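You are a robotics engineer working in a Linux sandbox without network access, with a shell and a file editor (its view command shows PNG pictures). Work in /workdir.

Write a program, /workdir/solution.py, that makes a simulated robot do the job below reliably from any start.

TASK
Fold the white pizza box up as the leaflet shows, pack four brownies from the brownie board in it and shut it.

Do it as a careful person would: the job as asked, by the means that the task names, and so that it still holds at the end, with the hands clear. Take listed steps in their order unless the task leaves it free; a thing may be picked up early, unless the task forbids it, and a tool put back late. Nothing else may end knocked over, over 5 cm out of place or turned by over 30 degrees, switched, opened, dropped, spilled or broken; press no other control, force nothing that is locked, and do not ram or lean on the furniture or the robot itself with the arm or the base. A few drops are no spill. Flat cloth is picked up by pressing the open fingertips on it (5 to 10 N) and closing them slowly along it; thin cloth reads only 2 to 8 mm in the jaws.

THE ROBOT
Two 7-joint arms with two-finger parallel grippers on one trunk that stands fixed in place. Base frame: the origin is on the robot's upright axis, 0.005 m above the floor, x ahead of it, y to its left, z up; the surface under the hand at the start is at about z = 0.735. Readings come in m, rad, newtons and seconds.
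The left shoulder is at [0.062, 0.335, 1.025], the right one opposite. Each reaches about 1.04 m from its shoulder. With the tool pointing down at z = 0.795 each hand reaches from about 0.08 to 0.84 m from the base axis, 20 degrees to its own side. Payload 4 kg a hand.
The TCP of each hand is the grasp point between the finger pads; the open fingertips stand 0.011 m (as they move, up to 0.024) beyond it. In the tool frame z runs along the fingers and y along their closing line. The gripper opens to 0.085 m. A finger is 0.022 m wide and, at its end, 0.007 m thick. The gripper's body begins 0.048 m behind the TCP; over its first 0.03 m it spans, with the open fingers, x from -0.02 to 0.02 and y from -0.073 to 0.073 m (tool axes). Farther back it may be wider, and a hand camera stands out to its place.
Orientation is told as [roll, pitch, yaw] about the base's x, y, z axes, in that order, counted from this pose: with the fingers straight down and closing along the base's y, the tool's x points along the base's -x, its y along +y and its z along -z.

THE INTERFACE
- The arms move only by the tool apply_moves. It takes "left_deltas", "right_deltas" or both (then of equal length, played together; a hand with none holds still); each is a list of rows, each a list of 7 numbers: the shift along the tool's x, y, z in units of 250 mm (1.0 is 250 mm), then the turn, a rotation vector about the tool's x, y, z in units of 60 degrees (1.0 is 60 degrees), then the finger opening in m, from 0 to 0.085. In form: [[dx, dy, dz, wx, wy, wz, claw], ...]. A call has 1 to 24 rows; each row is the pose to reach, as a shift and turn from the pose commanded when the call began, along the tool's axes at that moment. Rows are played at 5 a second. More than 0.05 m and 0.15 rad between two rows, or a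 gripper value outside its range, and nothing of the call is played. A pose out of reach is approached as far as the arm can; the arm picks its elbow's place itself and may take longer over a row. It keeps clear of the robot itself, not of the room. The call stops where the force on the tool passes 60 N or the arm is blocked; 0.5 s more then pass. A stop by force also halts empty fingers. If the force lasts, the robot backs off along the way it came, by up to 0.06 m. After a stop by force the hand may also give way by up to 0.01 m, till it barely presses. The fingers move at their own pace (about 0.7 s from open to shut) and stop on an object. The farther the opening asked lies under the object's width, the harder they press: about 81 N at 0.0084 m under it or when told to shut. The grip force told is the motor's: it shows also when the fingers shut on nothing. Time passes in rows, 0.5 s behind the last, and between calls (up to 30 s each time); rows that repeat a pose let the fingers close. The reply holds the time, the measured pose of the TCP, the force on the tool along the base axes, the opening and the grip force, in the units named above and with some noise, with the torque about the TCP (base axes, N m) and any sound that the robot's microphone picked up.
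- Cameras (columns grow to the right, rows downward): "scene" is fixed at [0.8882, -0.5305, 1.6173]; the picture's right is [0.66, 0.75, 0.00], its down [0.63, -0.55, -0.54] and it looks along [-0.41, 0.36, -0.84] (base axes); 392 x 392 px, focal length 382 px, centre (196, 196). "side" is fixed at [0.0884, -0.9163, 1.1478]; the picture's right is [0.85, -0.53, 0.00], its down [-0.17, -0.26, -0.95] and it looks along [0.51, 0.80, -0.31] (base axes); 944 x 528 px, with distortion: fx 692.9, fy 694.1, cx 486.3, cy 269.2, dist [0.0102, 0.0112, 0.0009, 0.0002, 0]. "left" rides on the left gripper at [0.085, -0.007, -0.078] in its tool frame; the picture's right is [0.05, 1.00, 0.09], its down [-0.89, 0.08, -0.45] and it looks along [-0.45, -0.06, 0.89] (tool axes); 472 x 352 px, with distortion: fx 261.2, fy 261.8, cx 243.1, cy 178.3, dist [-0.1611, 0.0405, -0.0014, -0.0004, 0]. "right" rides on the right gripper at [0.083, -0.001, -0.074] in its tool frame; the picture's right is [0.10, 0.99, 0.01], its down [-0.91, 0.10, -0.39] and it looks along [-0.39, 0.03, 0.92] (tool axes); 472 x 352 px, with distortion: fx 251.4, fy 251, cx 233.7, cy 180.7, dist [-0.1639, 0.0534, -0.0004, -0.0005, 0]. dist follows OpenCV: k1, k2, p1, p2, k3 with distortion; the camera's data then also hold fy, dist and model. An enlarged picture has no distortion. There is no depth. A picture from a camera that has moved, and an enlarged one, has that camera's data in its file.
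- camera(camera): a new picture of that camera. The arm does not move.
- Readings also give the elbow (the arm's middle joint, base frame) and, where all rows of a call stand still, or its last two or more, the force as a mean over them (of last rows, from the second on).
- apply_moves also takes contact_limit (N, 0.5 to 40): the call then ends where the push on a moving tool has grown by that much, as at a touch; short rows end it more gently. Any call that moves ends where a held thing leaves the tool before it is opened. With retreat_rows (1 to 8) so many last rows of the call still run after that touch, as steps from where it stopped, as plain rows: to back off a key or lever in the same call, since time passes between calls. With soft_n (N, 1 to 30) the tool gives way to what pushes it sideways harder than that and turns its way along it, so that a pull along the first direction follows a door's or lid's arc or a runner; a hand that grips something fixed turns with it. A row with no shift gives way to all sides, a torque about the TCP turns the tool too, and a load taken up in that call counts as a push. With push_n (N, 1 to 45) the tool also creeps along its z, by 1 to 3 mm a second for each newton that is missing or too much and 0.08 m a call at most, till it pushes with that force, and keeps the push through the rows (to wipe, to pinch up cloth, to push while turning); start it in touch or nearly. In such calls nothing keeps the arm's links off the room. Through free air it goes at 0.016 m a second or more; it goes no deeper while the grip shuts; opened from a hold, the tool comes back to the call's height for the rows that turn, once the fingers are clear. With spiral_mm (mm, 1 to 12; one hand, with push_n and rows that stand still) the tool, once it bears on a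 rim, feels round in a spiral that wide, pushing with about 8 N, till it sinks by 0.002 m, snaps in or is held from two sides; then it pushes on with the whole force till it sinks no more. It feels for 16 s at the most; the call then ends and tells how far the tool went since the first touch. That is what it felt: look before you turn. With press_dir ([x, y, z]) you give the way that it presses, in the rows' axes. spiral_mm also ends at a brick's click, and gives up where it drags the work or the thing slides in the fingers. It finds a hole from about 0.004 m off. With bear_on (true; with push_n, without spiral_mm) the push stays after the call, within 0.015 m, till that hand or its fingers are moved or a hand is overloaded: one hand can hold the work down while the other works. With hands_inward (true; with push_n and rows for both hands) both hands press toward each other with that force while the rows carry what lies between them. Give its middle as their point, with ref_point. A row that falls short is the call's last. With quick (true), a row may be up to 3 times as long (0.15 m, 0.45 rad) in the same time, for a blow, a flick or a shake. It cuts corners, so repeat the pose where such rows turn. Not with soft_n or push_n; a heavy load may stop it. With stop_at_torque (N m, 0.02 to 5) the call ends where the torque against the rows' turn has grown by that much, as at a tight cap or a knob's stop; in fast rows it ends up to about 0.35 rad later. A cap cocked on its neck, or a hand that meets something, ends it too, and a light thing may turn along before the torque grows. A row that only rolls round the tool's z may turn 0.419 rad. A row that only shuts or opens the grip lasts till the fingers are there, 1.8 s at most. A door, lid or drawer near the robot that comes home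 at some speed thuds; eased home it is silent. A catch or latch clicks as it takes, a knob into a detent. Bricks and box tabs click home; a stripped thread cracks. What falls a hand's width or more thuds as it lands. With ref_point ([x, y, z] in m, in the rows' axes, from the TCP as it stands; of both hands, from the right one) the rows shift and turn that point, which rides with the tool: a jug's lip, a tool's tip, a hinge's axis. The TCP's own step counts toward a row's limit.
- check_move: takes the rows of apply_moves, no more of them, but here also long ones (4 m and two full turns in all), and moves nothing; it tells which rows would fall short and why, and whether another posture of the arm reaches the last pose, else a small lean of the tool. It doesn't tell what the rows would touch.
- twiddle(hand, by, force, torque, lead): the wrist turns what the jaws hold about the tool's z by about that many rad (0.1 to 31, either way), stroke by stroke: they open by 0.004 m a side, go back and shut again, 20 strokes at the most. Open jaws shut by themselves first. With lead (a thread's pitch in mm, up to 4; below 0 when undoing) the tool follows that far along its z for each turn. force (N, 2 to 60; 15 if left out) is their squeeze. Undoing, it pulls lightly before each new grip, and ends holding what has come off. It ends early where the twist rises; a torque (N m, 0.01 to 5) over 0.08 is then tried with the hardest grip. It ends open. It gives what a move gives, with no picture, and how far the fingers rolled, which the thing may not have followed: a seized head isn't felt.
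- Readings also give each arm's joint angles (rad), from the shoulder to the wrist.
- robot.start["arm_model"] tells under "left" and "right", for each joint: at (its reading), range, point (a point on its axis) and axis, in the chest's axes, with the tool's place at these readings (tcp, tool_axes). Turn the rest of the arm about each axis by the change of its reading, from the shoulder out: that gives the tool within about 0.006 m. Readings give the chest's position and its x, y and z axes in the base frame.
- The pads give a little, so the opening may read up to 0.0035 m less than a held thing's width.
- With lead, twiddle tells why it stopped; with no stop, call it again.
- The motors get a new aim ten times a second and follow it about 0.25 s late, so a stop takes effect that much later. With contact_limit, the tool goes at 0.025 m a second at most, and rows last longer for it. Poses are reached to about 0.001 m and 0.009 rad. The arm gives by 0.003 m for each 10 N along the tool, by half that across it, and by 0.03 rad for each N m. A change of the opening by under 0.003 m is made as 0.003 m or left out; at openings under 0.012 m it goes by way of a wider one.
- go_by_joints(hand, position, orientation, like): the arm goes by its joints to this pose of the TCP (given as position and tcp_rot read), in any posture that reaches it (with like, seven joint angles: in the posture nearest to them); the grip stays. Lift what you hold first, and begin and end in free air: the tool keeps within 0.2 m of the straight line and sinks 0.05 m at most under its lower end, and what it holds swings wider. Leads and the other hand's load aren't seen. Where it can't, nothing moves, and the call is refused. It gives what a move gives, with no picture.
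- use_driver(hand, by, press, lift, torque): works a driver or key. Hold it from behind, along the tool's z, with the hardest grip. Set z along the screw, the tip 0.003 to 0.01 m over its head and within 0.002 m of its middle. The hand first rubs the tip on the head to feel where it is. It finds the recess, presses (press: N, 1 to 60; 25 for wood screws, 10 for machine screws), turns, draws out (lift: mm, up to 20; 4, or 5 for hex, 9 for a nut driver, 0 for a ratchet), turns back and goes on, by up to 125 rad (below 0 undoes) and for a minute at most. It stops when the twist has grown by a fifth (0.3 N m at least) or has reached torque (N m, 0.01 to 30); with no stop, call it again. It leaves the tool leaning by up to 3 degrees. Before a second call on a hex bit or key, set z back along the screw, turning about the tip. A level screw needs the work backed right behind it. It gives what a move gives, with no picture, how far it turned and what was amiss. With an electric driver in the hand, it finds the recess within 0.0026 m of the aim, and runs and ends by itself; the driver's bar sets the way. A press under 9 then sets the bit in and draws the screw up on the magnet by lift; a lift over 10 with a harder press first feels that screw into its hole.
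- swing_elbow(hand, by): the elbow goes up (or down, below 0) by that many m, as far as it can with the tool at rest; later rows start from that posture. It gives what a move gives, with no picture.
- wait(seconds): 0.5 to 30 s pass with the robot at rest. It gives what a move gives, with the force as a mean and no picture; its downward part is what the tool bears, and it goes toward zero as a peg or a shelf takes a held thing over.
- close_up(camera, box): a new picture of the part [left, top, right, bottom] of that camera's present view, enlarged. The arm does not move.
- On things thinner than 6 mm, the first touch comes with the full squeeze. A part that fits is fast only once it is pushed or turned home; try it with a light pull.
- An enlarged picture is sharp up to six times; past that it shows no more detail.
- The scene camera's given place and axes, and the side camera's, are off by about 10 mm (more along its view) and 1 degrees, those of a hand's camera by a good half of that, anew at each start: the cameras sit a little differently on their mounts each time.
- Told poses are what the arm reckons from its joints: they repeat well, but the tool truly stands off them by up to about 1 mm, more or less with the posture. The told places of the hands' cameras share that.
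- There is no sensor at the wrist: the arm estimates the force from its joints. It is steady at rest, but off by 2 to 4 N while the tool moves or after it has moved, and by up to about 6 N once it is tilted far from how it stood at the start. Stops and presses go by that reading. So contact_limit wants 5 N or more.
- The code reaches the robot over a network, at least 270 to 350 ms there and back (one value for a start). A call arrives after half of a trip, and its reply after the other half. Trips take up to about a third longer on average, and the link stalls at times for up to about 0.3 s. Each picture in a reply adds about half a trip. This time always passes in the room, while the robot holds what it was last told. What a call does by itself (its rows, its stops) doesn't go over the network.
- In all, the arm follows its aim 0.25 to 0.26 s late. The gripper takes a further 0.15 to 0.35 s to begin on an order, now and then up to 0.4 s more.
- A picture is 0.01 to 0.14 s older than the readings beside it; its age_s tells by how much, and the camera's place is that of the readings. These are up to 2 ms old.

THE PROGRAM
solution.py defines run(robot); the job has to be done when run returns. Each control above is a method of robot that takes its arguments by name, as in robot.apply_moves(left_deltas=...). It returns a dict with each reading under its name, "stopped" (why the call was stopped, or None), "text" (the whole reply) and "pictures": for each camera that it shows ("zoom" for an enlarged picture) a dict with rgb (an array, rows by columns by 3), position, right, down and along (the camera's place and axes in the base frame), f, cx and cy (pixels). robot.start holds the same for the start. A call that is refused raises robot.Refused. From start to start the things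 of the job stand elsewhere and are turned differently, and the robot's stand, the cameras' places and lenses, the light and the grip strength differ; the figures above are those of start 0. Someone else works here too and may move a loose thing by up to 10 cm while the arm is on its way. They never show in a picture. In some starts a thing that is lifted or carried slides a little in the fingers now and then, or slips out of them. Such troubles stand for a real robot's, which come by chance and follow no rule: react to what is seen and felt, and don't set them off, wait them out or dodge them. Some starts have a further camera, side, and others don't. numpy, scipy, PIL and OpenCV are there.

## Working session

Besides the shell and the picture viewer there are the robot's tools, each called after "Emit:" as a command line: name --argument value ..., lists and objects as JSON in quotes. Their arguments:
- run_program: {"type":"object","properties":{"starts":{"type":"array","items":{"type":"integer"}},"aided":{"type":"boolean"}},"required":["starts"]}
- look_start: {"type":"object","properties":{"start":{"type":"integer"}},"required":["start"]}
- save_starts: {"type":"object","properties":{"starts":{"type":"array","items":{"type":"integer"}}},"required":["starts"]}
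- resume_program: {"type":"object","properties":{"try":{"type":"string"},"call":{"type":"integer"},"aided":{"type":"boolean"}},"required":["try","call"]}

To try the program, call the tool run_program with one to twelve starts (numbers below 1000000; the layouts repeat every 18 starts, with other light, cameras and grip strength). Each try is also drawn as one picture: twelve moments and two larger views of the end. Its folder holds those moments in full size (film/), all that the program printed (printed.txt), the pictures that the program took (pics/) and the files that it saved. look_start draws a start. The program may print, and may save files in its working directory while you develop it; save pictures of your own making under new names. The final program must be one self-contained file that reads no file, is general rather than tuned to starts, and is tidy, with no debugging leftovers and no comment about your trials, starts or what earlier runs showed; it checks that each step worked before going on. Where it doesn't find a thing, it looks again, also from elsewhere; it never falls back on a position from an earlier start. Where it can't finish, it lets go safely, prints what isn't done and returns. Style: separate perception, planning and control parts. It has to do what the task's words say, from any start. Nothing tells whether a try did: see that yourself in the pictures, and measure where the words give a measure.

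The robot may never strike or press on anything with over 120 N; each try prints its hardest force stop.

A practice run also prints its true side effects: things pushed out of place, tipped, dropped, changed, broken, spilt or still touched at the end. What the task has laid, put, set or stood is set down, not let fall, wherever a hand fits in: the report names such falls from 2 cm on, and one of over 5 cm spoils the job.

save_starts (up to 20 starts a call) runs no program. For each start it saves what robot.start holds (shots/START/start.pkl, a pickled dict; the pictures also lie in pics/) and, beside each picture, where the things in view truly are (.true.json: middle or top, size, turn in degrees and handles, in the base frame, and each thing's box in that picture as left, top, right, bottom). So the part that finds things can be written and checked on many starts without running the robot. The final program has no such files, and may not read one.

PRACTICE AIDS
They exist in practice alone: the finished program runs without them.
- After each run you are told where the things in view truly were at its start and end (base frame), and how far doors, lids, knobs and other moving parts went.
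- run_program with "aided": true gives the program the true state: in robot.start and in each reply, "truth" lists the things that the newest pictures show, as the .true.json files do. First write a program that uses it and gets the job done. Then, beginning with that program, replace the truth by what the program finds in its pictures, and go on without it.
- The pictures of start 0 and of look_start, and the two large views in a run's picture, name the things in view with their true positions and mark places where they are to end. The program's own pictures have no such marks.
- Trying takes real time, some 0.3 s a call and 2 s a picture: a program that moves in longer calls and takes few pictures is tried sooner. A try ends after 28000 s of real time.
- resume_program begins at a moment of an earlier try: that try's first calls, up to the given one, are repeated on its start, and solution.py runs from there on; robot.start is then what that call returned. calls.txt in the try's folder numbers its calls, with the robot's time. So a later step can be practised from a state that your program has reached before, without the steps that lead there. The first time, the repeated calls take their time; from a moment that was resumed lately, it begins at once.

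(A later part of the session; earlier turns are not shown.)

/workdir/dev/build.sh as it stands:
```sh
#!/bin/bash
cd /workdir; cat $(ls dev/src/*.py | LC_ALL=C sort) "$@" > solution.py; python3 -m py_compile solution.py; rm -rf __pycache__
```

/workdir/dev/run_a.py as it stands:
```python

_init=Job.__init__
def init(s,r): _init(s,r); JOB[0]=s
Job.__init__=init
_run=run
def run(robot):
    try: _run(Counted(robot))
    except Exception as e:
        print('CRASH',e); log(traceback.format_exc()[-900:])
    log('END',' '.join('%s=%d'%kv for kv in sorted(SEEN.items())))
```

Emit:
resume_program --try "100_start15" --call 283 --aided true

```text
start 15: the program ran to its end; ended at 906 s after 125 calls; force stops 0; side effects: none; picture: runs/102_start15/film.png
truly, at the start (base frame, m): white pizza box middle [0.482, 0.128, 0.741], turned 10.0 degrees; brownie middle [0.586, -0.201, 0.765], turned 129.0 degrees; white pizza box inside top [0.482, 0.129, 0.742], turned 10.0 degrees; brownie middle [0.455, -0.223, 0.765], turned -31.0 degrees; brownie middle [0.483, -0.138, 0.765], turned -109.0 degrees; brownie middle [0.545, -0.27, 0.765], turned -23.0 degrees; brownie board middle [0.515, -0.214, 0.745], turned -113.0 degrees; white pizza box right side middle [0.589, 0.146, 0.741], turned to 0.0 degrees (shut 90.0, open 0.0); white pizza box back wall middle [0.466, 0.225, 0.741], turned to -0.0 degrees (shut 90.0, open 0.0); white pizza box right back ear middle [0.572, 0.242, 0.741], turned to 0.0 degrees (shut 90.0, open 0.0); white pizza box front wall middle [0.498, 0.031, 0.741], turned to -0.0 degrees (shut 90.0, open 0.0); white pizza box right front ear middle [0.605, 0.047, 0.741], turned to -0.0 degrees (shut 90.0, open 0.0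); white pizza box left side middle [0.375, 0.11, 0.741], turned to 0.0 degrees (shut 90.0, open 0.0); white pizza box wall top middle [0.502, 0.006, 0.741], turned to -0.0 degrees (shut 90.0, open 0.0); white pizza box left back ear middle [0.359, 0.206, 0.741], turned to 0.0 degrees (shut 90.0, open 0.0); white pizza box lid middle [0.45, 0.316, 0.741], turned to 0.0 degrees (shut 90.0, open 0.0)
truly, at the end (base frame, m): white pizza box middle [0.451, 0.168, 0.741], turned -30.0 degrees; brownie middle [0.439, 0.218, 0.756], turned -30.0 degrees; white pizza box inside top [0.452, 0.17, 0.742], turned -30.0 degrees; brownie middle [0.499, 0.183, 0.756], turned -30.0 degrees; brownie middle [0.409, 0.167, 0.756], turned -121.0 degrees; brownie middle [0.469, 0.132, 0.756], turned 150.0 degrees; white pizza box lid middle [0.454, 0.174, 0.781], turned to 95.4 degrees (shut 90.0, open 0.0); white pizza box back wall middle [0.49, 0.235, 0.763], turned to 87.3 degrees (shut 90.0, open 0.0); white pizza box left back ear middle [0.434, 0.263, 0.762], turned to 89.7 degrees (shut 90.0, open 0.0); white pizza box right back ear middle [0.541, 0.2, 0.762], turned to 89.7 degrees (shut 90.0, open 0.0); white pizza box left lid wing middle [0.383, 0.214, 0.764], turned to 90.2 degrees (shut 90.0, open 0.0); white pizza box right lid wing middle [0.524, 0.131, 0.764], turned to 88.9 degrees (shut 90.0, open 0.0); white pizza box left side middle [0.376, 0.212, 0.763], turned to 89.7 degrees (shut 90.0, open 0.0); white pizza box right side middle [0.525, 0.125, 0.763], turned to 89.7 degrees (shut 90.0, open 0.0); white pizza box wall top middle [0.414, 0.105, 0.785], turned to 80.7 degrees (shut 90.0, open 0.0); white pizza box lid flap middle [0.418, 0.112, 0.76], turned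 to 84.2 degrees (shut 90.0, open 0.0)
truly, parts that move: white pizza box right side turns from 90 (shut) to 0 (open) degrees: 0 at the start, 0 to 140.5 on the way, 89.7 at the end; white pizza box back wall turns from 90 (shut) to 0 (open) degrees: -0 at the start, -0 to 87.3 on the way, 87.3 at the end; white pizza box right back ear turns from 90 (shut) to 0 (open) degrees: 0 at the start, -12.9 to 172 on the way, 89.7 at the end; white pizza box front wall turns from 90 (shut) to 0 (open) degrees: -0 at the start, -0 to 91.5 on the way, 89.4 at the end; white pizza box right front ear turns from 90 (shut) to 0 (open) degrees: -0 at the start, -12.9 to 142.4 on the way, 89.5 at the end; white pizza box left side turns from 90 (shut) to 0 (open) degrees: 0 at the start, 0 to 140.9 on the way, 89.7 at the end; white pizza box wall top turns from 90 (shut) to 0 (open) degrees: -0 at the start, -0 to 97.6 on the way, 80.7 at the end; white pizza box left back ear turns from 90 (shut) to 0 (open) degrees: 0 at the start, -13.6 to 172 on the way, 89.7 at the end
c 101 v 32
2 l 81 46 ? 94 93 w0 F5,2 e-4 | 3 r 82 46 50 94 93 w0 F0,-1 e-4 | 4 r 84 72 50 94 92 w0 F3,2 e-4 | 5 l 84 72 50 94 90 w80 F-1,1 e-4 | 6 l 84 72 50 94 90 w80 F-1,1 e-4 | 7 r 84 72 50 94 90 w80 F2,2 e-4 | 8 r 84 70 107 ? 89 w81 F-3,-2 e-4 | 9 l 84 72 108 ? 89 w82 F3,12 e-4 | 10 r 84 73 100 ? 89 w81 F-1,-3 e-4 | 11 l 86 83 105 ? 89 w82 F-1,11 e-3 | 12 r 86 85 90 91 89 w81 F0,-1 e-3 | 13 r 87 95 85 ? 90 w80 F-3,5 e-3 | 14 l 87 95 84 ? 90 w80 F-1,0 e-3 | 15 r 87 95 ? 90 90 w80 F2,-3 e-3 | BW87 L95 LF84 LLW? RLW89 w84.8 F(1,0,0) e(1.3 -0.9 0.4 0.3) True
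BW87 L95 LF84 LLW90 RLW89 w84.8 F(-1,-2,0) e(1.3 -0.9 0.4 0.3)
```

```bash
cd /workdir; sed -i 's/^SQUEEZES = .*/SQUEEZES = (0.047, 0.047, 0.182, 0.182, 0.195, 0.195, 0.21)/' dev/src/4_job.py; dev/build.sh dev/dbg.py dev/run_a.py; cat dev/t_plan.py | head -20; cat dev/sum.py
```

```text
exec(open('/workdir/dev/load.py').read())
ims=[]
for s,(tb,B) in tables().items():
    t0=time.time()
    side,w=best_side(tb,B,BOTH)
    print(s,'edge %.0f'%(400-tb.from_edge(np.array([400,150,740.]))),'side',side,w.hand,w.parts[0].keywords['camera'],'%.0f'%work_margin(tb,B,w),np.array(best_stance(tb,B,w))[2:],end=' | ')
    F=best_place(tb,[side_work(-side,near_hand(-side),90),ears_work(1),ears_work(-1),FRONT_WORK],BLANK_OUTLINE,range(-125,-60,10))
    print(F.origin[:2].astype(int),round(F.yaw),end=' | ')
    g,way=sliding_way(tb,side_grips(side),BLANK_OUTLINE,B,F)
    print(g.hand,g.camera,'%.0f'%margin(tb,g.hand,[g.pose(p) for p in way]),end=' | ')
    L=best_place(tb,[LID_WORK,wing_work(1),wing_work(-1),FLAP_WORK,PACKING_WORK,SHUTTING_WORK],TRAY_OUTLINE,range(-40,25,10))
    print(L.origin[:2].astype(int),round(L.yaw),[int(margin(tb,h,poses_of([s for k,s in shutting_turns(L) if k==h]))) for h in HANDS],end=' | ')
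    g,way2=sliding_way(tb,TRAY_GRIPS,TRAY_OUTLINE,F,L)
    print(g.camera,'%.0f'%margin(tb,g.hand,[g.pose(p) for p in way2]),'%.1fs'%(time.time()-t0))
    im=np.zeros(tb.to_stand.shape+(3,)); im[...,2]=(tb.from_edge(tb.chart.points)>0)*150; im[...,0]=(tb.to_stand==0)*255; im[...,1]=(tb.clearance(tb.chart.points)>0)*100
    im=im.astype(np.uint8)
    for P,O,c in [(p,BLANK_OUTLINE,(0,0,0)) for p in way]+[(B,BLANK_OUTLINE,(255,255,255)),(F,BLANK_OUTLINE,(255,255,0)),(L,TRAY_OUTLINE,(255,0,0))]:
        cv2.polylines(im,[tb.chart.cells(P.at(O)).astype(np.int32)],True,c)
    ims.append(im[::-1])
grid(ims,6)
import sys,glob,re
for r in sorted(glob.glob('/workdir/runs/%s_start*'%sys.argv[1]),key=lambda r:int(r.split('start')[1])):
    L=open(r+'/log.txt').read().split('\n')
    print(r.split('_')[-1],'|'.join(l.replace('PRINT ','').replace('Trying again: ','')[:70] for l in L if l.startswith('PRINT')),*[l for l in L if l.startswith('END')])
```

Emit:
run_program --starts '[6,11,17,38,39,40,41,44,45,49,50,52]' --aided true

```text
start 6: the program ran to its end; ended at 882 s after 418 calls; force stops 0; side effects: none; picture: runs/103_start6/film.png
truly, at the start (base frame, m): white pizza box middle [0.448, 0.12, 0.751], turned -92.0 degrees; brownie middle [0.544, -0.19, 0.774], turned 114.0 degrees; white pizza box inside top [0.449, 0.12, 0.752], turned -92.0 degrees; brownie middle [0.49, -0.095, 0.774], turned -130.0 degrees; brownie middle [0.573, -0.098, 0.774], turned 163.0 degrees; brownie middle [0.454, -0.197, 0.774], turned -45.0 degrees; white pizza box back wall middle [0.546, 0.117, 0.751], turned to -0.0 degrees (shut 90.0, open 0.0); white pizza box left back ear middle [0.548, 0.225, 0.751], turned to 0.0 degrees (shut 90.0, open 0.0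); white pizza box left side middle [0.451, 0.228, 0.751], turned to 0.0 degrees (shut 90.0, open 0.0); white pizza box lid middle [0.639, 0.115, 0.751], turned to 0.0 degrees (shut 90.0, open 0.0); brownie board middle [0.516, -0.144, 0.755], turned 165.0 degrees; white pizza box left lid wing middle [0.645, 0.213, 0.751], turned to 0.0 degrees (shut 90.0, open 0.0); white pizza box right back ear middle [0.542, 0.009, 0.751], turned to 0.0 degrees (shut 90.0, open 0.0); white pizza box right side middle [0.445, 0.012, 0.751], turned to 0.0 degrees (shut 90.0, open 0.0); white pizza box front wall middle [0.349, 0.123, 0.751], turned to -0.0 degrees (shut 90.0, open 0.0); white pizza box right lid wing middle [0.639, 0.016, 0.751], turned to 0.0 degrees (shut 90.0, open 0.0)
truly, at the end (base frame, m): white pizza box middle [0.45, 0.182, 0.751], turned -30.0 degrees; brownie middle [0.438, 0.23, 0.766], turned -120.0 degrees; white pizza box inside top [0.451, 0.183, 0.752], turned -30.0 degrees; brownie middle [0.498, 0.195, 0.766], turned -30.0 degrees; brownie middle [0.407, 0.178, 0.766], turned 150.0 degrees; brownie middle [0.467, 0.142, 0.766], turned 150.0 degrees; white pizza box left back ear middle [0.434, 0.276, 0.772], turned to 89.4 degrees (shut 90.0, open 0.0); brownie board middle [0.516, -0.144, 0.755], turned 165.0 degrees; white pizza box back wall middle [0.489, 0.249, 0.773], turned to 87.2 degrees (shut 90.0, open 0.0); white pizza box lid middle [0.454, 0.188, 0.791], turned to 95.4 degrees (shut 90.0, open 0.0); white pizza box right back ear middle [0.541, 0.214, 0.772], turned to 89.4 degrees (shut 90.0, open 0.0); white pizza box left lid wing middle [0.382, 0.228, 0.774], turned to 88.0 degrees (shut 90.0, open 0.0); white pizza box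 left side middle [0.376, 0.225, 0.773], turned to 90.3 degrees (shut 90.0, open 0.0); white pizza box right lid wing middle [0.524, 0.145, 0.774], turned to 87.9 degrees (shut 90.0, open 0.0); box leaflet middle [0.797, -0.267, 0.882], turned -100.0 degrees; white pizza box right side middle [0.525, 0.138, 0.773], turned to 90.3 degrees (shut 90.0, open 0.0)
truly, parts that move: white pizza box back wall turns from 90 (shut) to 0 (open) degrees: -0 at the start, -0.2 to 88.2 on the way, 87.2 at the end; white pizza box left back ear turns from 90 (shut) to 0 (open) degrees: 0 at the start, -16.6 to 171.3 on the way, 89.4 at the end; white pizza box left side turns from 90 (shut) to 0 (open) degrees: 0 at the start, 0 to 141.9 on the way, 90.3 at the end; white pizza box lid turns from 90 (shut) to 0 (open) degrees: 0 at the start, 0 to 95.4 on the way, 95.4 at the end; white pizza box left lid wing turns from 90 (shut) to 0 (open) degrees: 0 at the start, 0 to 172 on the way, 88 at the end; white pizza box right back ear turns from 90 (shut) to 0 (open) degrees: 0 at the start, -13.7 to 171.8 on the way, 89.4 at the end; white pizza box right side turns from 90 (shut) to 0 (open) degrees: 0 at the start, 0 to 140.9 on the way, 90.3 at the end; white pizza box front wall turns from 90 (shut) to 0 (open) degrees: -0 at the start, -0 to 90.6 on the way, 89.4 at the end
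The box is folded, packed and shut.

start 11: the program ran to its end; ended at 1056 s after 502 calls; force stops 0; side effects: brownie broken; picture: runs/103_start11/film.png
truly, at the start (base frame, m): white pizza box middle [0.527, 0.032, 0.742], turned 26.0 degrees; brownie middle [0.477, -0.361, 0.766], turned -20.0 degrees; white pizza box inside top [0.526, 0.033, 0.743], turned 26.0 degrees; brownie middle [0.578, -0.209, 0.766], turned -111.0 degrees; brownie middle [0.563, -0.355, 0.766], turned -153.0 degrees; brownie middle [0.473, -0.244, 0.766], turned 117.0 degrees; white pizza box back wall middle [0.484, 0.12, 0.742], turned to -0.0 degrees (shut 90.0, open 0.0); white pizza box right back ear middle [0.582, 0.166, 0.742], turned to 0.0 degrees (shut 90.0, open 0.0); white pizza box right side middle [0.624, 0.079, 0.742], turned to 0.0 degrees (shut 90.0, open 0.0); white pizza box lid middle [0.444, 0.204, 0.742], turned to 0.0 degrees (shut 90.0, open 0.0); brownie board middle [0.518, -0.29, 0.746], turned -174.0 degrees; white pizza box right lid wing middle [0.532, 0.249, 0.742], turned to 0.0 degrees (shut 90.0, open 0.0); white pizza box left back ear middle [0.387, 0.073, 0.742], turned to 0.0 degrees (shut 90.0, open 0.0); white pizza box left side middle [0.429, -0.015, 0.742], turned to 0.0 degrees (shut 90.0, open 0.0); white pizza box front wall middle [0.569, -0.057, 0.742], turned to -0.0 degrees (shut 90.0, open 0.0); white pizza box right front ear middle [0.668, -0.012, 0.742], turned to -0.0 degrees (shut 90.0, open 0.0)
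truly, at the end (base frame, m): white pizza box middle [0.5, -0.005, 0.742], turned 0.0 degrees; brownie middle [0.465, 0.039, 0.757], turned -90.0 degrees; white pizza box inside top [0.5, -0.004, 0.743], turned 0.0 degrees; brownie middle [0.536, 0.041, 0.757], turned 0.0 degrees; brownie middle [0.466, -0.016, 0.757], turned 91.0 degrees; brownie middle [0.536, -0.017, 0.757], turned -180.0 degrees; white pizza box lid flap middle [0.499, 0.108, 0.926], turned to 40.6 degrees (shut 90.0, open 0.0); white pizza box lid middle [0.499, 0.111, 0.841], turned to 43.7 degrees (shut 90.0, open 0.0); white pizza box right lid wing middle [0.581, 0.095, 0.846], turned to 91.5 degrees (shut 90.0, open 0.0); white pizza box left lid wing middle [0.418, 0.094, 0.846], turned to 91.6 degrees (shut 90.0, open 0.0); white pizza box wall top middle [0.5, -0.079, 0.785], turned to 81.1 degrees (shut 90.0, open 0.0); white pizza box inner wall middle [0.5, -0.075, 0.765], turned to 97.8 degrees (shut 90.0, open 0.0); white pizza box front wall middle [0.5, -0.082, 0.764], turned to 89.4 degrees (shut 90.0, open 0.0); white pizza box right front ear middle [0.56, -0.078, 0.764], turned to 89.5 degrees (shut 90.0, open 0.0); white pizza box left front ear middle [0.441, -0.079, 0.764], turned to 89.5 degrees (shut 90.0, open 0.0); white pizza box back wall middle [0.499, 0.088, 0.756], turned to 40.8 degrees (shut 90.0, open 0.0)
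truly, parts that move: white pizza box back wall turns from 90 (shut) to 0 (open) degrees: -0 at the start, -0.1 to 84 on the way, 40.8 at the end; white pizza box right back ear turns from 90 (shut) to 0 (open) degrees: 0 at the start, -11 to 172 on the way, 91.9 at the end; white pizza box right side turns from 90 (shut) to 0 (open) degrees: 0 at the start, 0 to 139.6 on the way, 88.6 at the end; white pizza box lid turns from 90 (shut) to 0 (open) degrees: 0 at the start, 0 to 82.8 on the way, 43.7 at the end; white pizza box right lid wing turns from 90 (shut) to 0 (open) degrees: 0 at the start, 0 to 172 on the way, 91.5 at the end; white pizza box left back ear turns from 90 (shut) to 0 (open) degrees: 0 at the start, -14 to 172 on the way, 92.3 at the end; white pizza box left side turns from 90 (shut) to 0 (open) degrees: 0 at the start, 0 to 141.1 on the way, 88.6 at the end; white pizza box front wall turns from 90 (shut) to 0 (open) degrees: -0 at the start, -0 to 91.8 on the way, 89.4 at the end
Trying again: the brownie slips in the fingers.
Trying again: the brownie slips in the fingers.
Trying again: the brownie slips in the fingers.
Trying again: the lid isn't shut.
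Stopped: the lid isn't shut. Not done: shutting the box.

start 17: the program ran to its end; ended at 1049 s after 497 calls; force stops 0; side effects: none; picture: runs/103_start17/film.png
truly, at the start (base frame, m): white pizza box middle [0.454, 0.155, 0.74], turned -111.0 degrees; brownie middle [0.522, -0.261, 0.765], turned -175.0 degrees; white pizza box inside top [0.455, 0.154, 0.742], turned -111.0 degrees; brownie middle [0.463, -0.186, 0.765], turned -7.0 degrees; brownie middle [0.489, -0.113, 0.765], turned 64.0 degrees; brownie middle [0.583, -0.196, 0.765], turned 113.0 degrees; brownie board middle [0.517, -0.193, 0.745], turned 57.0 degrees; white pizza box front wall middle [0.362, 0.19, 0.74], turned to -0.0 degrees (shut 90.0, open 0.0); white pizza box wall top middle [0.339, 0.199, 0.74], turned to -0.0 degrees (shut 90.0, open 0.0); white pizza box left side middle [0.492, 0.256, 0.74], turned to 0.0 degrees (shut 90.0, open 0.0); white pizza box right side middle [0.415, 0.054, 0.74], turned to 0.0 degrees (shut 90.0, open 0.0); white pizza box inner wall middle [0.316, 0.208, 0.74], turned to 0.0 degrees (shut 90.0, open 0.0); white pizza box back wall middle [0.545, 0.12, 0.74], turned to -0.0 degrees (shut 90.0, open 0.0); white pizza box left front ear middle [0.399, 0.292, 0.74], turned to -0.0 degrees (shut 90.0, open 0.0); white pizza box right front ear middle [0.321, 0.09, 0.74], turned to -0.0 degrees (shut 90.0, open 0.0); white pizza box right back ear middle [0.506, 0.019, 0.74], turned to 0.0 degrees (shut 90.0, open 0.0)
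truly, at the end (base frame, m): white pizza box middle [0.402, 0.097, 0.74], turned -30.0 degrees; brownie middle [0.391, 0.152, 0.755], turned 60.0 degrees; white pizza box inside top [0.403, 0.098, 0.742], turned -30.0 degrees; brownie middle [0.454, 0.117, 0.755], turned -29.0 degrees; brownie middle [0.364, 0.102, 0.755], turned 150.0 degrees; brownie middle [0.425, 0.067, 0.755], turned 150.0 degrees; white pizza box lid flap middle [0.459, 0.197, 0.924], turned to 38.2 degrees (shut 90.0, open 0.0); white pizza box left lid wing middle [0.38, 0.226, 0.843], turned to 88.5 degrees (shut 90.0, open 0.0); white pizza box lid middle [0.46, 0.199, 0.838], turned to 45.8 degrees (shut 90.0, open 0.0); white pizza box right lid wing middle [0.523, 0.145, 0.843], turned to 90.3 degrees (shut 90.0, open 0.0); white pizza box wall top middle [0.366, 0.033, 0.783], turned to 86.0 degrees (shut 90.0, open 0.0); white pizza box right front ear middle [0.417, 0.004, 0.762], turned to 89.5 degrees (shut 90.0, open 0.0); white pizza box inner wall middle [0.367, 0.036, 0.762], turned to 93.0 degrees (shut 90.0, open 0.0); white pizza box front wall middle [0.364, 0.03, 0.762], turned to 89.3 degrees (shut 90.0, open 0.0); white pizza box right side middle [0.477, 0.054, 0.762], turned to 89.4 degrees (shut 90.0, open 0.0); white pizza box left back ear middle [0.383, 0.19, 0.762], turned to 92.4 degrees (shut 90.0, open 0.0)
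truly, parts that move: white pizza box front wall turns from 90 (shut) to 0 (open) degrees: -0 at the start, -0 to 90.6 on the way, 89.3 at the end; white pizza box wall top turns from 90 (shut) to 0 (open) degrees: -0 at the start, -0 to 97.7 on the way, 86 at the end; white pizza box left side turns from 90 (shut) to 0 (open) degrees: 0 at the start, 0 to 141.5 on the way, 89.4 at the end; white pizza box right side turns from 90 (shut) to 0 (open) degrees: 0 at the start, 0 to 140.7 on the way, 89.4 at the end; white pizza box inner wall turns from 90 (shut) to 0 (open) degrees: 0 at the start, 0 to 109.6 on the way, 93 at the end; white pizza box back wall turns from 90 (shut) to 0 (open) degrees: -0 at the start, -0.2 to 79.8 on the way, 38.5 at the end; white pizza box left front ear turns from 90 (shut) to 0 (open) degrees: -0 at the start, -14.9 to 140.1 on the way, 89.5 at the end; white pizza box right front ear turns from 90 (shut) to 0 (open) degrees: -0 at the start, -13.2 to 142.2 on the way, 89.5 at the end
Trying again: the brownie slips in the fingers.
Trying again: the brownie slips in the fingers.
Trying again: the lid isn't shut.
Stopped: the lid isn't shut. Not done: shutting the box.

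start 38: the program ran to its end; ended at 1104 s after 538 calls; force stops 0; side effects: brownie broken; picture: runs/103_start38/film.png
truly, at the start (base frame, m): white pizza box middle [0.477, 0.198, 0.736], turned -92.0 degrees; brownie middle [0.445, -0.04, 0.761], turned -142.0 degrees; white pizza box inside top [0.479, 0.198, 0.737], turned -92.0 degrees; brownie middle [0.418, -0.147, 0.761], turned 60.0 degrees; brownie middle [0.503, -0.207, 0.761], turned -26.0 degrees; brownie middle [0.539, -0.077, 0.761], turned -102.0 degrees; white pizza box back wall middle [0.575, 0.194, 0.736], turned to -0.0 degrees (shut 90.0, open 0.0); white pizza box right side middle [0.473, 0.09, 0.736], turned to 0.0 degrees (shut 90.0, open 0.0); white pizza box right back ear middle [0.57, 0.086, 0.736], turned to 0.0 degrees (shut 90.0, open 0.0); white pizza box left side middle [0.481, 0.306, 0.736], turned to 0.0 degrees (shut 90.0, open 0.0); white pizza box front wall middle [0.379, 0.202, 0.736], turned to -0.0 degrees (shut 90.0, open 0.0); white pizza box left back ear middle [0.579, 0.302, 0.736], turned to 0.0 degrees (shut 90.0, open 0.0); white pizza box lid middle [0.668, 0.191, 0.736], turned to 0.0 degrees (shut 90.0, open 0.0); white pizza box wall top middle [0.354, 0.203, 0.736], turned to -0.0 degrees (shut 90.0, open 0.0); white pizza box right front ear middle [0.372, 0.094, 0.736], turned to -0.0 degrees (shut 90.0, open 0.0); white pizza box right lid wing middle [0.667, 0.092, 0.736], turned to 0.0 degrees (shut 90.0, open 0.0)
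truly, at the end (base frame, m): white pizza box middle [0.405, 0.103, 0.736], turned -29.0 degrees; brownie middle [0.395, 0.153, 0.751], turned 61.0 degrees; white pizza box inside top [0.406, 0.105, 0.737], turned -29.0 degrees; brownie middle [0.457, 0.12, 0.751], turned -29.0 degrees; brownie middle [0.371, 0.078, 0.751], turned -112.0 degrees; brownie middle [0.43, 0.06, 0.751], turned -116.0 degrees; white pizza box lid flap middle [0.465, 0.212, 0.919], turned to 37.7 degrees (shut 90.0, open 0.0); white pizza box left lid wing middle [0.385, 0.235, 0.839], turned to 92.3 degrees (shut 90.0, open 0.0); white pizza box lid middle [0.464, 0.21, 0.834], turned to 42.7 degrees (shut 90.0, open 0.0); white pizza box right lid wing middle [0.527, 0.157, 0.839], turned to 93.6 degrees (shut 90.0, open 0.0); white pizza box wall top middle [0.37, 0.039, 0.779], turned to 85.5 degrees (shut 90.0, open 0.0); white pizza box right front ear middle [0.422, 0.01, 0.758], turned to 89.5 degrees (shut 90.0, open 0.0); white pizza box inner wall middle [0.371, 0.042, 0.758], turned to 93.5 degrees (shut 90.0, open 0.0); white pizza box front wall middle [0.368, 0.036, 0.758], turned to 89.3 degrees (shut 90.0, open 0.0); white pizza box right side middle [0.481, 0.061, 0.758], turned to 88.8 degrees (shut 90.0, open 0.0); white pizza box left back ear middle [0.385, 0.197, 0.758], turned to 92.1 degrees (shut 90.0, open 0.0)
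truly, parts that move: white pizza box back wall turns from 90 (shut) to 0 (open) degrees: -0 at the start, -0 to 83.9 on the way, 38.4 at the end; white pizza box right side turns from 90 (shut) to 0 (open) degrees: 0 at the start, 0 to 139.8 on the way, 88.8 at the end; white pizza box right back ear turns from 90 (shut) to 0 (open) degrees: 0 at the start, -11.3 to 172 on the way, 92.5 at the end; white pizza box left side turns from 90 (shut) to 0 (open) degrees: 0 at the start, 0 to 139.3 on the way, 88.8 at the end; white pizza box front wall turns from 90 (shut) to 0 (open) degrees: -0 at the start, -0 to 90.8 on the way, 89.3 at the end; white pizza box left back ear turns from 90 (shut) to 0 (open) degrees: 0 at the start, -10.4 to 171.9 on the way, 92.1 at the end; white pizza box lid turns from 90 (shut) to 0 (open) degrees: 0 at the start, 0 to 82.4 on the way, 42.7 at the end; white pizza box wall top turns from 90 (shut) to 0 (open) degrees: -0 at the start, -0 to 98.6 on the way, 85.5 at the end
Trying again: a side wall doesn't stand.
Trying again: the brownie slips in the fingers.
Trying again: the brownie slips in the fingers.
Trying again: the brownie slips in the fingers.
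Trying again: the lid isn't shut.
Stopped: the lid isn't shut. Not done: shutting the box.

start 39: the program ran to its end; ended at 1095 s after 529 calls; force stops 0; side effects: brownie broken; picture: runs/103_start39/film.png
truly, at the start (base frame, m): white pizza box middle [0.438, 0.161, 0.736], turned -123.0 degrees; brownie middle [0.463, -0.33, 0.759], turned -173.0 degrees; white pizza box inside top [0.44, 0.16, 0.738], turned -123.0 degrees; brownie middle [0.361, -0.271, 0.759], turned 143.0 degrees; brownie middle [0.448, -0.215, 0.759], turned 20.0 degrees; brownie middle [0.513, -0.262, 0.759], turned 167.0 degrees; brownie board middle [0.46, -0.28, 0.741], turned 135.0 degrees; white pizza box right back ear middle [0.463, 0.018, 0.736], turned to 0.0 degrees (shut 90.0, open 0.0); white pizza box back wall middle [0.521, 0.108, 0.736], turned to -0.0 degrees (shut 90.0, open 0.0); white pizza box right side middle [0.38, 0.07, 0.736], turned to 0.0 degrees (shut 90.0, open 0.0); box leaflet middle [0.815, -0.352, 0.868], turned -77.0 degrees; white pizza box right lid wing middle [0.549, -0.026, 0.736], turned to 0.0 degrees (shut 90.0, open 0.0); white pizza box lid middle [0.6, 0.058, 0.736], turned to 0.0 degrees (shut 90.0, open 0.0); white pizza box front wall middle [0.356, 0.214, 0.736], turned to -0.0 degrees (shut 90.0, open 0.0); white pizza box right front ear middle [0.296, 0.124, 0.736], turned to -0.0 degrees (shut 90.0, open 0.0); white pizza box left back ear middle [0.579, 0.2, 0.736], turned to 0.0 degrees (shut 90.0, open 0.0)
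truly, at the end (base frame, m): white pizza box middle [0.404, 0.091, 0.736], turned -30.0 degrees; brownie middle [0.392, 0.14, 0.75], turned 150.0 degrees; white pizza box inside top [0.405, 0.092, 0.738], turned -30.0 degrees; brownie middle [0.453, 0.107, 0.75], turned 151.0 degrees; brownie middle [0.362, 0.089, 0.75], turned 60.0 degrees; brownie middle [0.424, 0.055, 0.75], turned 150.0 degrees; white pizza box lid flap middle [0.46, 0.188, 0.921], turned to 38.4 degrees (shut 90.0, open 0.0); white pizza box left lid wing middle [0.383, 0.218, 0.839], turned to 92.2 degrees (shut 90.0, open 0.0); white pizza box lid middle [0.461, 0.191, 0.835], turned to 45.4 degrees (shut 90.0, open 0.0); white pizza box right lid wing middle [0.524, 0.137, 0.839], turned to 91.4 degrees (shut 90.0, open 0.0); white pizza box wall top middle [0.367, 0.027, 0.78], turned to 82.6 degrees (shut 90.0, open 0.0); white pizza box right front ear middle [0.419, -0.002, 0.758], turned to 89.5 degrees (shut 90.0, open 0.0); white pizza box inner wall middle [0.369, 0.03, 0.759], turned to 96.4 degrees (shut 90.0, open 0.0); white pizza box front wall middle [0.366, 0.024, 0.758], turned to 89.4 degrees (shut 90.0, open 0.0); white pizza box right side middle [0.479, 0.048, 0.758], turned to 89.6 degrees (shut 90.0, open 0.0); white pizza box left back ear middle [0.386, 0.184, 0.758], turned to 92.2 degrees (shut 90.0, open 0.0)
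truly, parts that move: white pizza box right back ear turns from 90 (shut) to 0 (open) degrees: 0 at the start, -13.5 to 171.8 on the way, 92.2 at the end; white pizza box back wall turns from 90 (shut) to 0 (open) degrees: -0 at the start, -0.4 to 80.4 on the way, 39.7 at the end; white pizza box right side turns from 90 (shut) to 0 (open) degrees: 0 at the start, 0 to 140.8 on the way, 89.6 at the end; white pizza box right lid wing turns from 90 (shut) to 0 (open) degrees: 0 at the start, 0 to 172 on the way, 91.4 at the end; white pizza box lid turns from 90 (shut) to 0 (open) degrees: 0 at the start, 0 to 83.7 on the way, 45.4 at the end; white pizza box front wall turns from 90 (shut) to 0 (open) degrees: -0 at the start, -0 to 91 on the way, 89.4 at the end; white pizza box right front ear turns from 90 (shut) to 0 (open) degrees: -0 at the start, -13.5 to 141 on the way, 89.5 at the end; white pizza box left back ear turns from 90 (shut) to 0 (open) degrees: 0 at the start, -14.7 to 171.8 on the way, 92.2 at the end
Trying again: the brownie slips in the fingers.
Trying again: the brownie slips in the fingers.
Trying again: the brownie slips in the fingers.
Trying again: the brownie slips in the fingers.
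Trying again: the lid isn't shut.
Stopped: the lid isn't shut. Not done: shutting the box.

start 40: the program ran to its end; ended at 1069 s after 502 calls; force stops 0; side effects: none; picture: runs/103_start40/film.png
truly, at the start (base frame, m): white pizza box middle [0.48, 0.111, 0.742], turned -115.0 degrees; brownie middle [0.436, -0.258, 0.766], turned 90.0 degrees; white pizza box inside top [0.481, 0.11, 0.744], turned -115.0 degrees; brownie middle [0.517, -0.233, 0.766], turned 20.0 degrees; brownie middle [0.548, -0.327, 0.766], turned 18.0 degrees; brownie middle [0.45, -0.334, 0.766], turned 149.0 degrees; white pizza box back wall middle [0.569, 0.069, 0.742], turned to -0.0 degrees (shut 90.0, open 0.0); brownie board middle [0.492, -0.274, 0.747], turned 10.0 degrees; white pizza box left side middle [0.526, 0.209, 0.742], turned to 0.0 degrees (shut 90.0, open 0.0); white pizza box left back ear middle [0.614, 0.167, 0.742], turned to 0.0 degrees (shut 90.0, open 0.0); white pizza box front wall middle [0.391, 0.153, 0.742], turned to -0.0 degrees (shut 90.0, open 0.0); white pizza box right side middle [0.434, 0.013, 0.742], turned to 0.0 degrees (shut 90.0, open 0.0); white pizza box right back ear middle [0.522, -0.028, 0.742], turned to 0.0 degrees (shut 90.0, open 0.0); white pizza box lid middle [0.653, 0.029, 0.742], turned to 0.0 degrees (shut 90.0, open 0.0); white pizza box left front ear middle [0.435, 0.251, 0.742], turned to -0.0 degrees (shut 90.0, open 0.0); white pizza box left lid wing middle [0.697, 0.117, 0.742], turned to 0.0 degrees (shut 90.0, open 0.0)
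truly, at the end (base frame, m): white pizza box middle [0.393, 0.07, 0.742], turned -30.0 degrees; brownie middle [0.382, 0.123, 0.757], turned 150.0 degrees; white pizza box inside top [0.394, 0.071, 0.744], turned -30.0 degrees; brownie middle [0.443, 0.089, 0.757], turned 60.0 degrees; brownie middle [0.353, 0.073, 0.757], turned 60.0 degrees; brownie middle [0.414, 0.038, 0.757], turned 60.0 degrees; white pizza box lid flap middle [0.453, 0.177, 0.924], turned to 43.0 degrees (shut 90.0, open 0.0); white pizza box left lid wing middle [0.375, 0.202, 0.845], turned to 94.8 degrees (shut 90.0, open 0.0); white pizza box lid middle [0.453, 0.176, 0.839], turned to 44.1 degrees (shut 90.0, open 0.0); white pizza box right lid wing middle [0.516, 0.122, 0.845], turned to 90.9 degrees (shut 90.0, open 0.0); white pizza box wall top middle [0.357, 0.006, 0.786], turned to 86.3 degrees (shut 90.0, open 0.0); white pizza box right front ear middle [0.409, -0.023, 0.764], turned to 89.5 degrees (shut 90.0, open 0.0); white pizza box inner wall middle [0.358, 0.009, 0.765], turned to 92.7 degrees (shut 90.0, open 0.0); white pizza box right side middle [0.468, 0.027, 0.764], turned to 88.9 degrees (shut 90.0, open 0.0); white pizza box front wall middle [0.355, 0.003, 0.764], turned to 89.3 degrees (shut 90.0, open 0.0); white pizza box left back ear middle [0.374, 0.164, 0.764], turned to 92.5 degrees (shut 90.0, open 0.0)
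truly, parts that move: white pizza box back wall turns from 90 (shut) to 0 (open) degrees: -0 at the start, -0.2 to 82.4 on the way, 37.3 at the end; white pizza box left side turns from 90 (shut) to 0 (open) degrees: 0 at the start, 0 to 140 on the way, 88.9 at the end; white pizza box left back ear turns from 90 (shut) to 0 (open) degrees: 0 at the start, -11.8 to 171.9 on the way, 92.5 at the end; white pizza box front wall turns from 90 (shut) to 0 (open) degrees: -0 at the start, -0 to 91.6 on the way, 89.3 at the end; white pizza box right side turns from 90 (shut) to 0 (open) degrees: 0 at the start, 0 to 139.8 on the way, 88.9 at the end; white pizza box right back ear turns from 90 (shut) to 0 (open) degrees: 0 at the start, -11.4 to 172 on the way, 92.5 at the end; white pizza box lid turns from 90 (shut) to 0 (open) degrees: 0 at the start, 0 to 83.3 on the way, 44.1 at the end; white pizza box left front ear turns from 90 (shut) to 0 (open) degrees: -0 at the start, -11.8 to 142.7 on the way, 89.5 at the end
Trying again: the brownie slips in the fingers.
Trying again: the brownie slips in the fingers.
Trying again: the brownie isn't where it was.
Trying again: the lid isn't shut.
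Stopped: the lid isn't shut. Not done: shutting the box.

start 41: the program ran to its end; ended at 965 s after 450 calls; force stops 0; side effects: none; picture: runs/103_start41/film.png
truly, at the start (base frame, m): white pizza box middle [0.391, 0.291, 0.751], turned -24.0 degrees; brownie middle [0.406, -0.175, 0.775], turned -176.0 degrees; white pizza box inside top [0.391, 0.293, 0.752], turned -24.0 degrees; brownie middle [0.46, -0.02, 0.775], turned -162.0 degrees; brownie middle [0.385, -0.031, 0.775], turned -108.0 degrees; brownie middle [0.5, -0.121, 0.775], turned -112.0 degrees; brownie board middle [0.446, -0.091, 0.755], turned 107.0 degrees; box leaflet middle [0.77, -0.159, 0.882], turned -104.0 degrees; white pizza box right side middle [0.49, 0.247, 0.751], turned to 0.0 degrees (shut 90.0, open 0.0); white pizza box right back ear middle [0.529, 0.337, 0.751], turned to 0.0 degrees (shut 90.0, open 0.0); white pizza box back wall middle [0.43, 0.381, 0.751], turned to -0.0 degrees (shut 90.0, open 0.0); white pizza box right front ear middle [0.449, 0.156, 0.751], turned to -0.0 degrees (shut 90.0, open 0.0); white pizza box front wall middle [0.351, 0.201, 0.751], turned to -0.0 degrees (shut 90.0, open 0.0); white pizza box wall top middle [0.341, 0.178, 0.751], turned to -0.0 degrees (shut 90.0, open 0.0); white pizza box right lid wing middle [0.559, 0.429, 0.751], turned to 0.0 degrees (shut 90.0, open 0.0); white pizza box inner wall middle [0.331, 0.156, 0.751], turned to 0.0 degrees (shut 90.0, open 0.0)
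truly, at the end (base frame, m): white pizza box middle [0.434, 0.132, 0.751], turned -20.0 degrees; brownie middle [0.415, 0.183, 0.766], turned -110.0 degrees; white pizza box inside top [0.434, 0.134, 0.752], turned -20.0 degrees; brownie middle [0.479, 0.159, 0.766], turned 160.0 degrees; brownie middle [0.395, 0.129, 0.766], turned -110.0 degrees; brownie middle [0.46, 0.104, 0.766], turned -110.0 degrees; white pizza box lid flap middle [0.473, 0.241, 0.935], turned to 38.1 degrees (shut 90.0, open 0.0); white pizza box left lid wing middle [0.392, 0.255, 0.854], turned to 94.3 degrees (shut 90.0, open 0.0); white pizza box lid middle [0.474, 0.243, 0.849], turned to 44.7 degrees (shut 90.0, open 0.0); white pizza box right lid wing middle [0.545, 0.2, 0.854], turned to 91.2 degrees (shut 90.0, open 0.0); white pizza box wall top middle [0.409, 0.063, 0.794], turned to 82.2 degrees (shut 90.0, open 0.0); white pizza box right front ear middle [0.465, 0.043, 0.772], turned to 89.5 degrees (shut 90.0, open 0.0); white pizza box inner wall middle [0.41, 0.066, 0.773], turned to 96.7 degrees (shut 90.0, open 0.0); white pizza box front wall middle [0.408, 0.06, 0.772], turned to 89.4 degrees (shut 90.0, open 0.0); white pizza box right side middle [0.515, 0.103, 0.772], turned to 89.3 degrees (shut 90.0, open 0.0); white pizza box left back ear middle [0.4, 0.221, 0.772], turned to 92.4 degrees (shut 90.0, open 0.0)
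truly, parts that move: white pizza box right side turns from 90 (shut) to 0 (open) degrees: 0 at the start, 0 to 139.4 on the way, 89.3 at the end; white pizza box right back ear turns from 90 (shut) to 0 (open) degrees: 0 at the start, -10.6 to 172 on the way, 92.5 at the end; white pizza box back wall turns from 90 (shut) to 0 (open) degrees: -0 at the start, -0.1 to 81.4 on the way, 41.2 at the end; white pizza box right front ear turns from 90 (shut) to 0 (open) degrees: -0 at the start, -10.6 to 142.9 on the way, 89.5 at the end; white pizza box front wall turns from 90 (shut) to 0 (open) degrees: -0 at the start, -0 to 91.2 on the way, 89.4 at the end; white pizza box wall top turns from 90 (shut) to 0 (open) degrees: -0 at the start, -0 to 97.7 on the way, 82.2 at the end; white pizza box right lid wing turns from 90 (shut) to 0 (open) degrees: 0 at the start, 0 to 172 on the way, 91.2 at the end; white pizza box inner wall turns from 90 (shut) to 0 (open) degrees: 0 at the start, 0 to 109.2 on the way, 96.7 at the end
Trying again: the box isn't found again.
Stopped: the lid isn't shut. Not done: shutting the box.

start 44: the program ran to its end; ended at 956 s after 436 calls; force stops 0; side effects: none; picture: runs/103_start44/film.png
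truly, at the start (base frame, m): white pizza box middle [0.531, 0.191, 0.741], turned -100.0 degrees; brownie middle [0.425, -0.118, 0.764], turned -172.0 degrees; white pizza box inside top [0.533, 0.191, 0.742], turned -100.0 degrees; brownie middle [0.493, -0.177, 0.764], turned -79.0 degrees; brownie middle [0.35, -0.161, 0.764], turned -179.0 degrees; brownie middle [0.416, -0.237, 0.764], turned -153.0 degrees; white pizza box right front ear middle [0.414, 0.102, 0.741], turned to -0.0 degrees (shut 90.0, open 0.0); white pizza box right side middle [0.512, 0.084, 0.741], turned to 0.0 degrees (shut 90.0, open 0.0); white pizza box front wall middle [0.434, 0.208, 0.741], turned to -0.0 degrees (shut 90.0, open 0.0); white pizza box wall top middle [0.41, 0.212, 0.741], turned to -0.0 degrees (shut 90.0, open 0.0); brownie board middle [0.435, -0.183, 0.745], turned -53.0 degrees; white pizza box inner wall middle [0.386, 0.216, 0.741], turned to 0.0 degrees (shut 90.0, open 0.0); white pizza box right back ear middle [0.609, 0.068, 0.741], turned to 0.0 degrees (shut 90.0, open 0.0); white pizza box back wall middle [0.628, 0.174, 0.741], turned to -0.0 degrees (shut 90.0, open 0.0); white pizza box left front ear middle [0.451, 0.315, 0.741], turned to -0.0 degrees (shut 90.0, open 0.0); white pizza box left side middle [0.55, 0.298, 0.741], turned to 0.0 degrees (shut 90.0, open 0.0)
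truly, at the end (base frame, m): white pizza box middle [0.406, 0.108, 0.741], turned -30.0 degrees; brownie middle [0.396, 0.159, 0.755], turned -120.0 degrees; white pizza box inside top [0.407, 0.109, 0.742], turned -30.0 degrees; brownie middle [0.457, 0.124, 0.755], turned 150.0 degrees; brownie middle [0.366, 0.109, 0.755], turned 150.0 degrees; brownie middle [0.427, 0.073, 0.755], turned -120.0 degrees; white pizza box lid flap middle [0.47, 0.218, 0.927], turned to -1.3 degrees (shut 90.0, open 0.0); white pizza box left lid wing middle [0.387, 0.237, 0.844], turned to 91.7 degrees (shut 90.0, open 0.0); white pizza box lid middle [0.465, 0.21, 0.839], turned to 44.7 degrees (shut 90.0, open 0.0); white pizza box right lid wing middle [0.527, 0.156, 0.844], turned to 94.4 degrees (shut 90.0, open 0.0); white pizza box wall top middle [0.369, 0.044, 0.785], turned to 80.8 degrees (shut 90.0, open 0.0); white pizza box right front ear middle [0.421, 0.014, 0.762], turned to 89.6 degrees (shut 90.0, open 0.0); white pizza box inner wall middle [0.371, 0.047, 0.764], turned to 98.2 degrees (shut 90.0, open 0.0); white pizza box front wall middle [0.368, 0.041, 0.763], turned to 89.4 degrees (shut 90.0, open 0.0); white pizza box right side middle [0.481, 0.064, 0.763], turned to 90.2 degrees (shut 90.0, open 0.0); white pizza box left back ear middle [0.388, 0.201, 0.762], turned to 92.7 degrees (shut 90.0, open 0.0)
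truly, parts that move: white pizza box right front ear turns from 90 (shut) to 0 (open) degrees: -0 at the start, -12.3 to 142.6 on the way, 89.6 at the end; white pizza box right side turns from 90 (shut) to 0 (open) degrees: 0 at the start, 0 to 140.2 on the way, 90.2 at the end; white pizza box front wall turns from 90 (shut) to 0 (open) degrees: -0 at the start, -0 to 91.2 on the way, 89.4 at the end; white pizza box wall top turns from 90 (shut) to 0 (open) degrees: -0 at the start, -0 to 98.9 on the way, 80.8 at the end; white pizza box inner wall turns from 90 (shut) to 0 (open) degrees: 0 at the start, 0 to 108.8 on the way, 98.2 at the end; white pizza box right back ear turns from 90 (shut) to 0 (open) degrees: 0 at the start, -12.3 to 172 on the way, 95.3 at the end; white pizza box back wall turns from 90 (shut) to 0 (open) degrees: -0 at the start, -0.3 to 81.5 on the way, 39 at the end; white pizza box left front ear turns from 90 (shut) to 0 (open) degrees: -0 at the start, -13.2 to 142.3 on the way, 89.6 at the end
Trying again: the lid isn't shut.
Stopped: the lid isn't shut. Not done: shutting the box.

start 45: the program ran to its end; ended at 1087 s after 527 calls; force stops 1, the hardest at 60 N; side effects: none; picture: runs/103_start45/film.png
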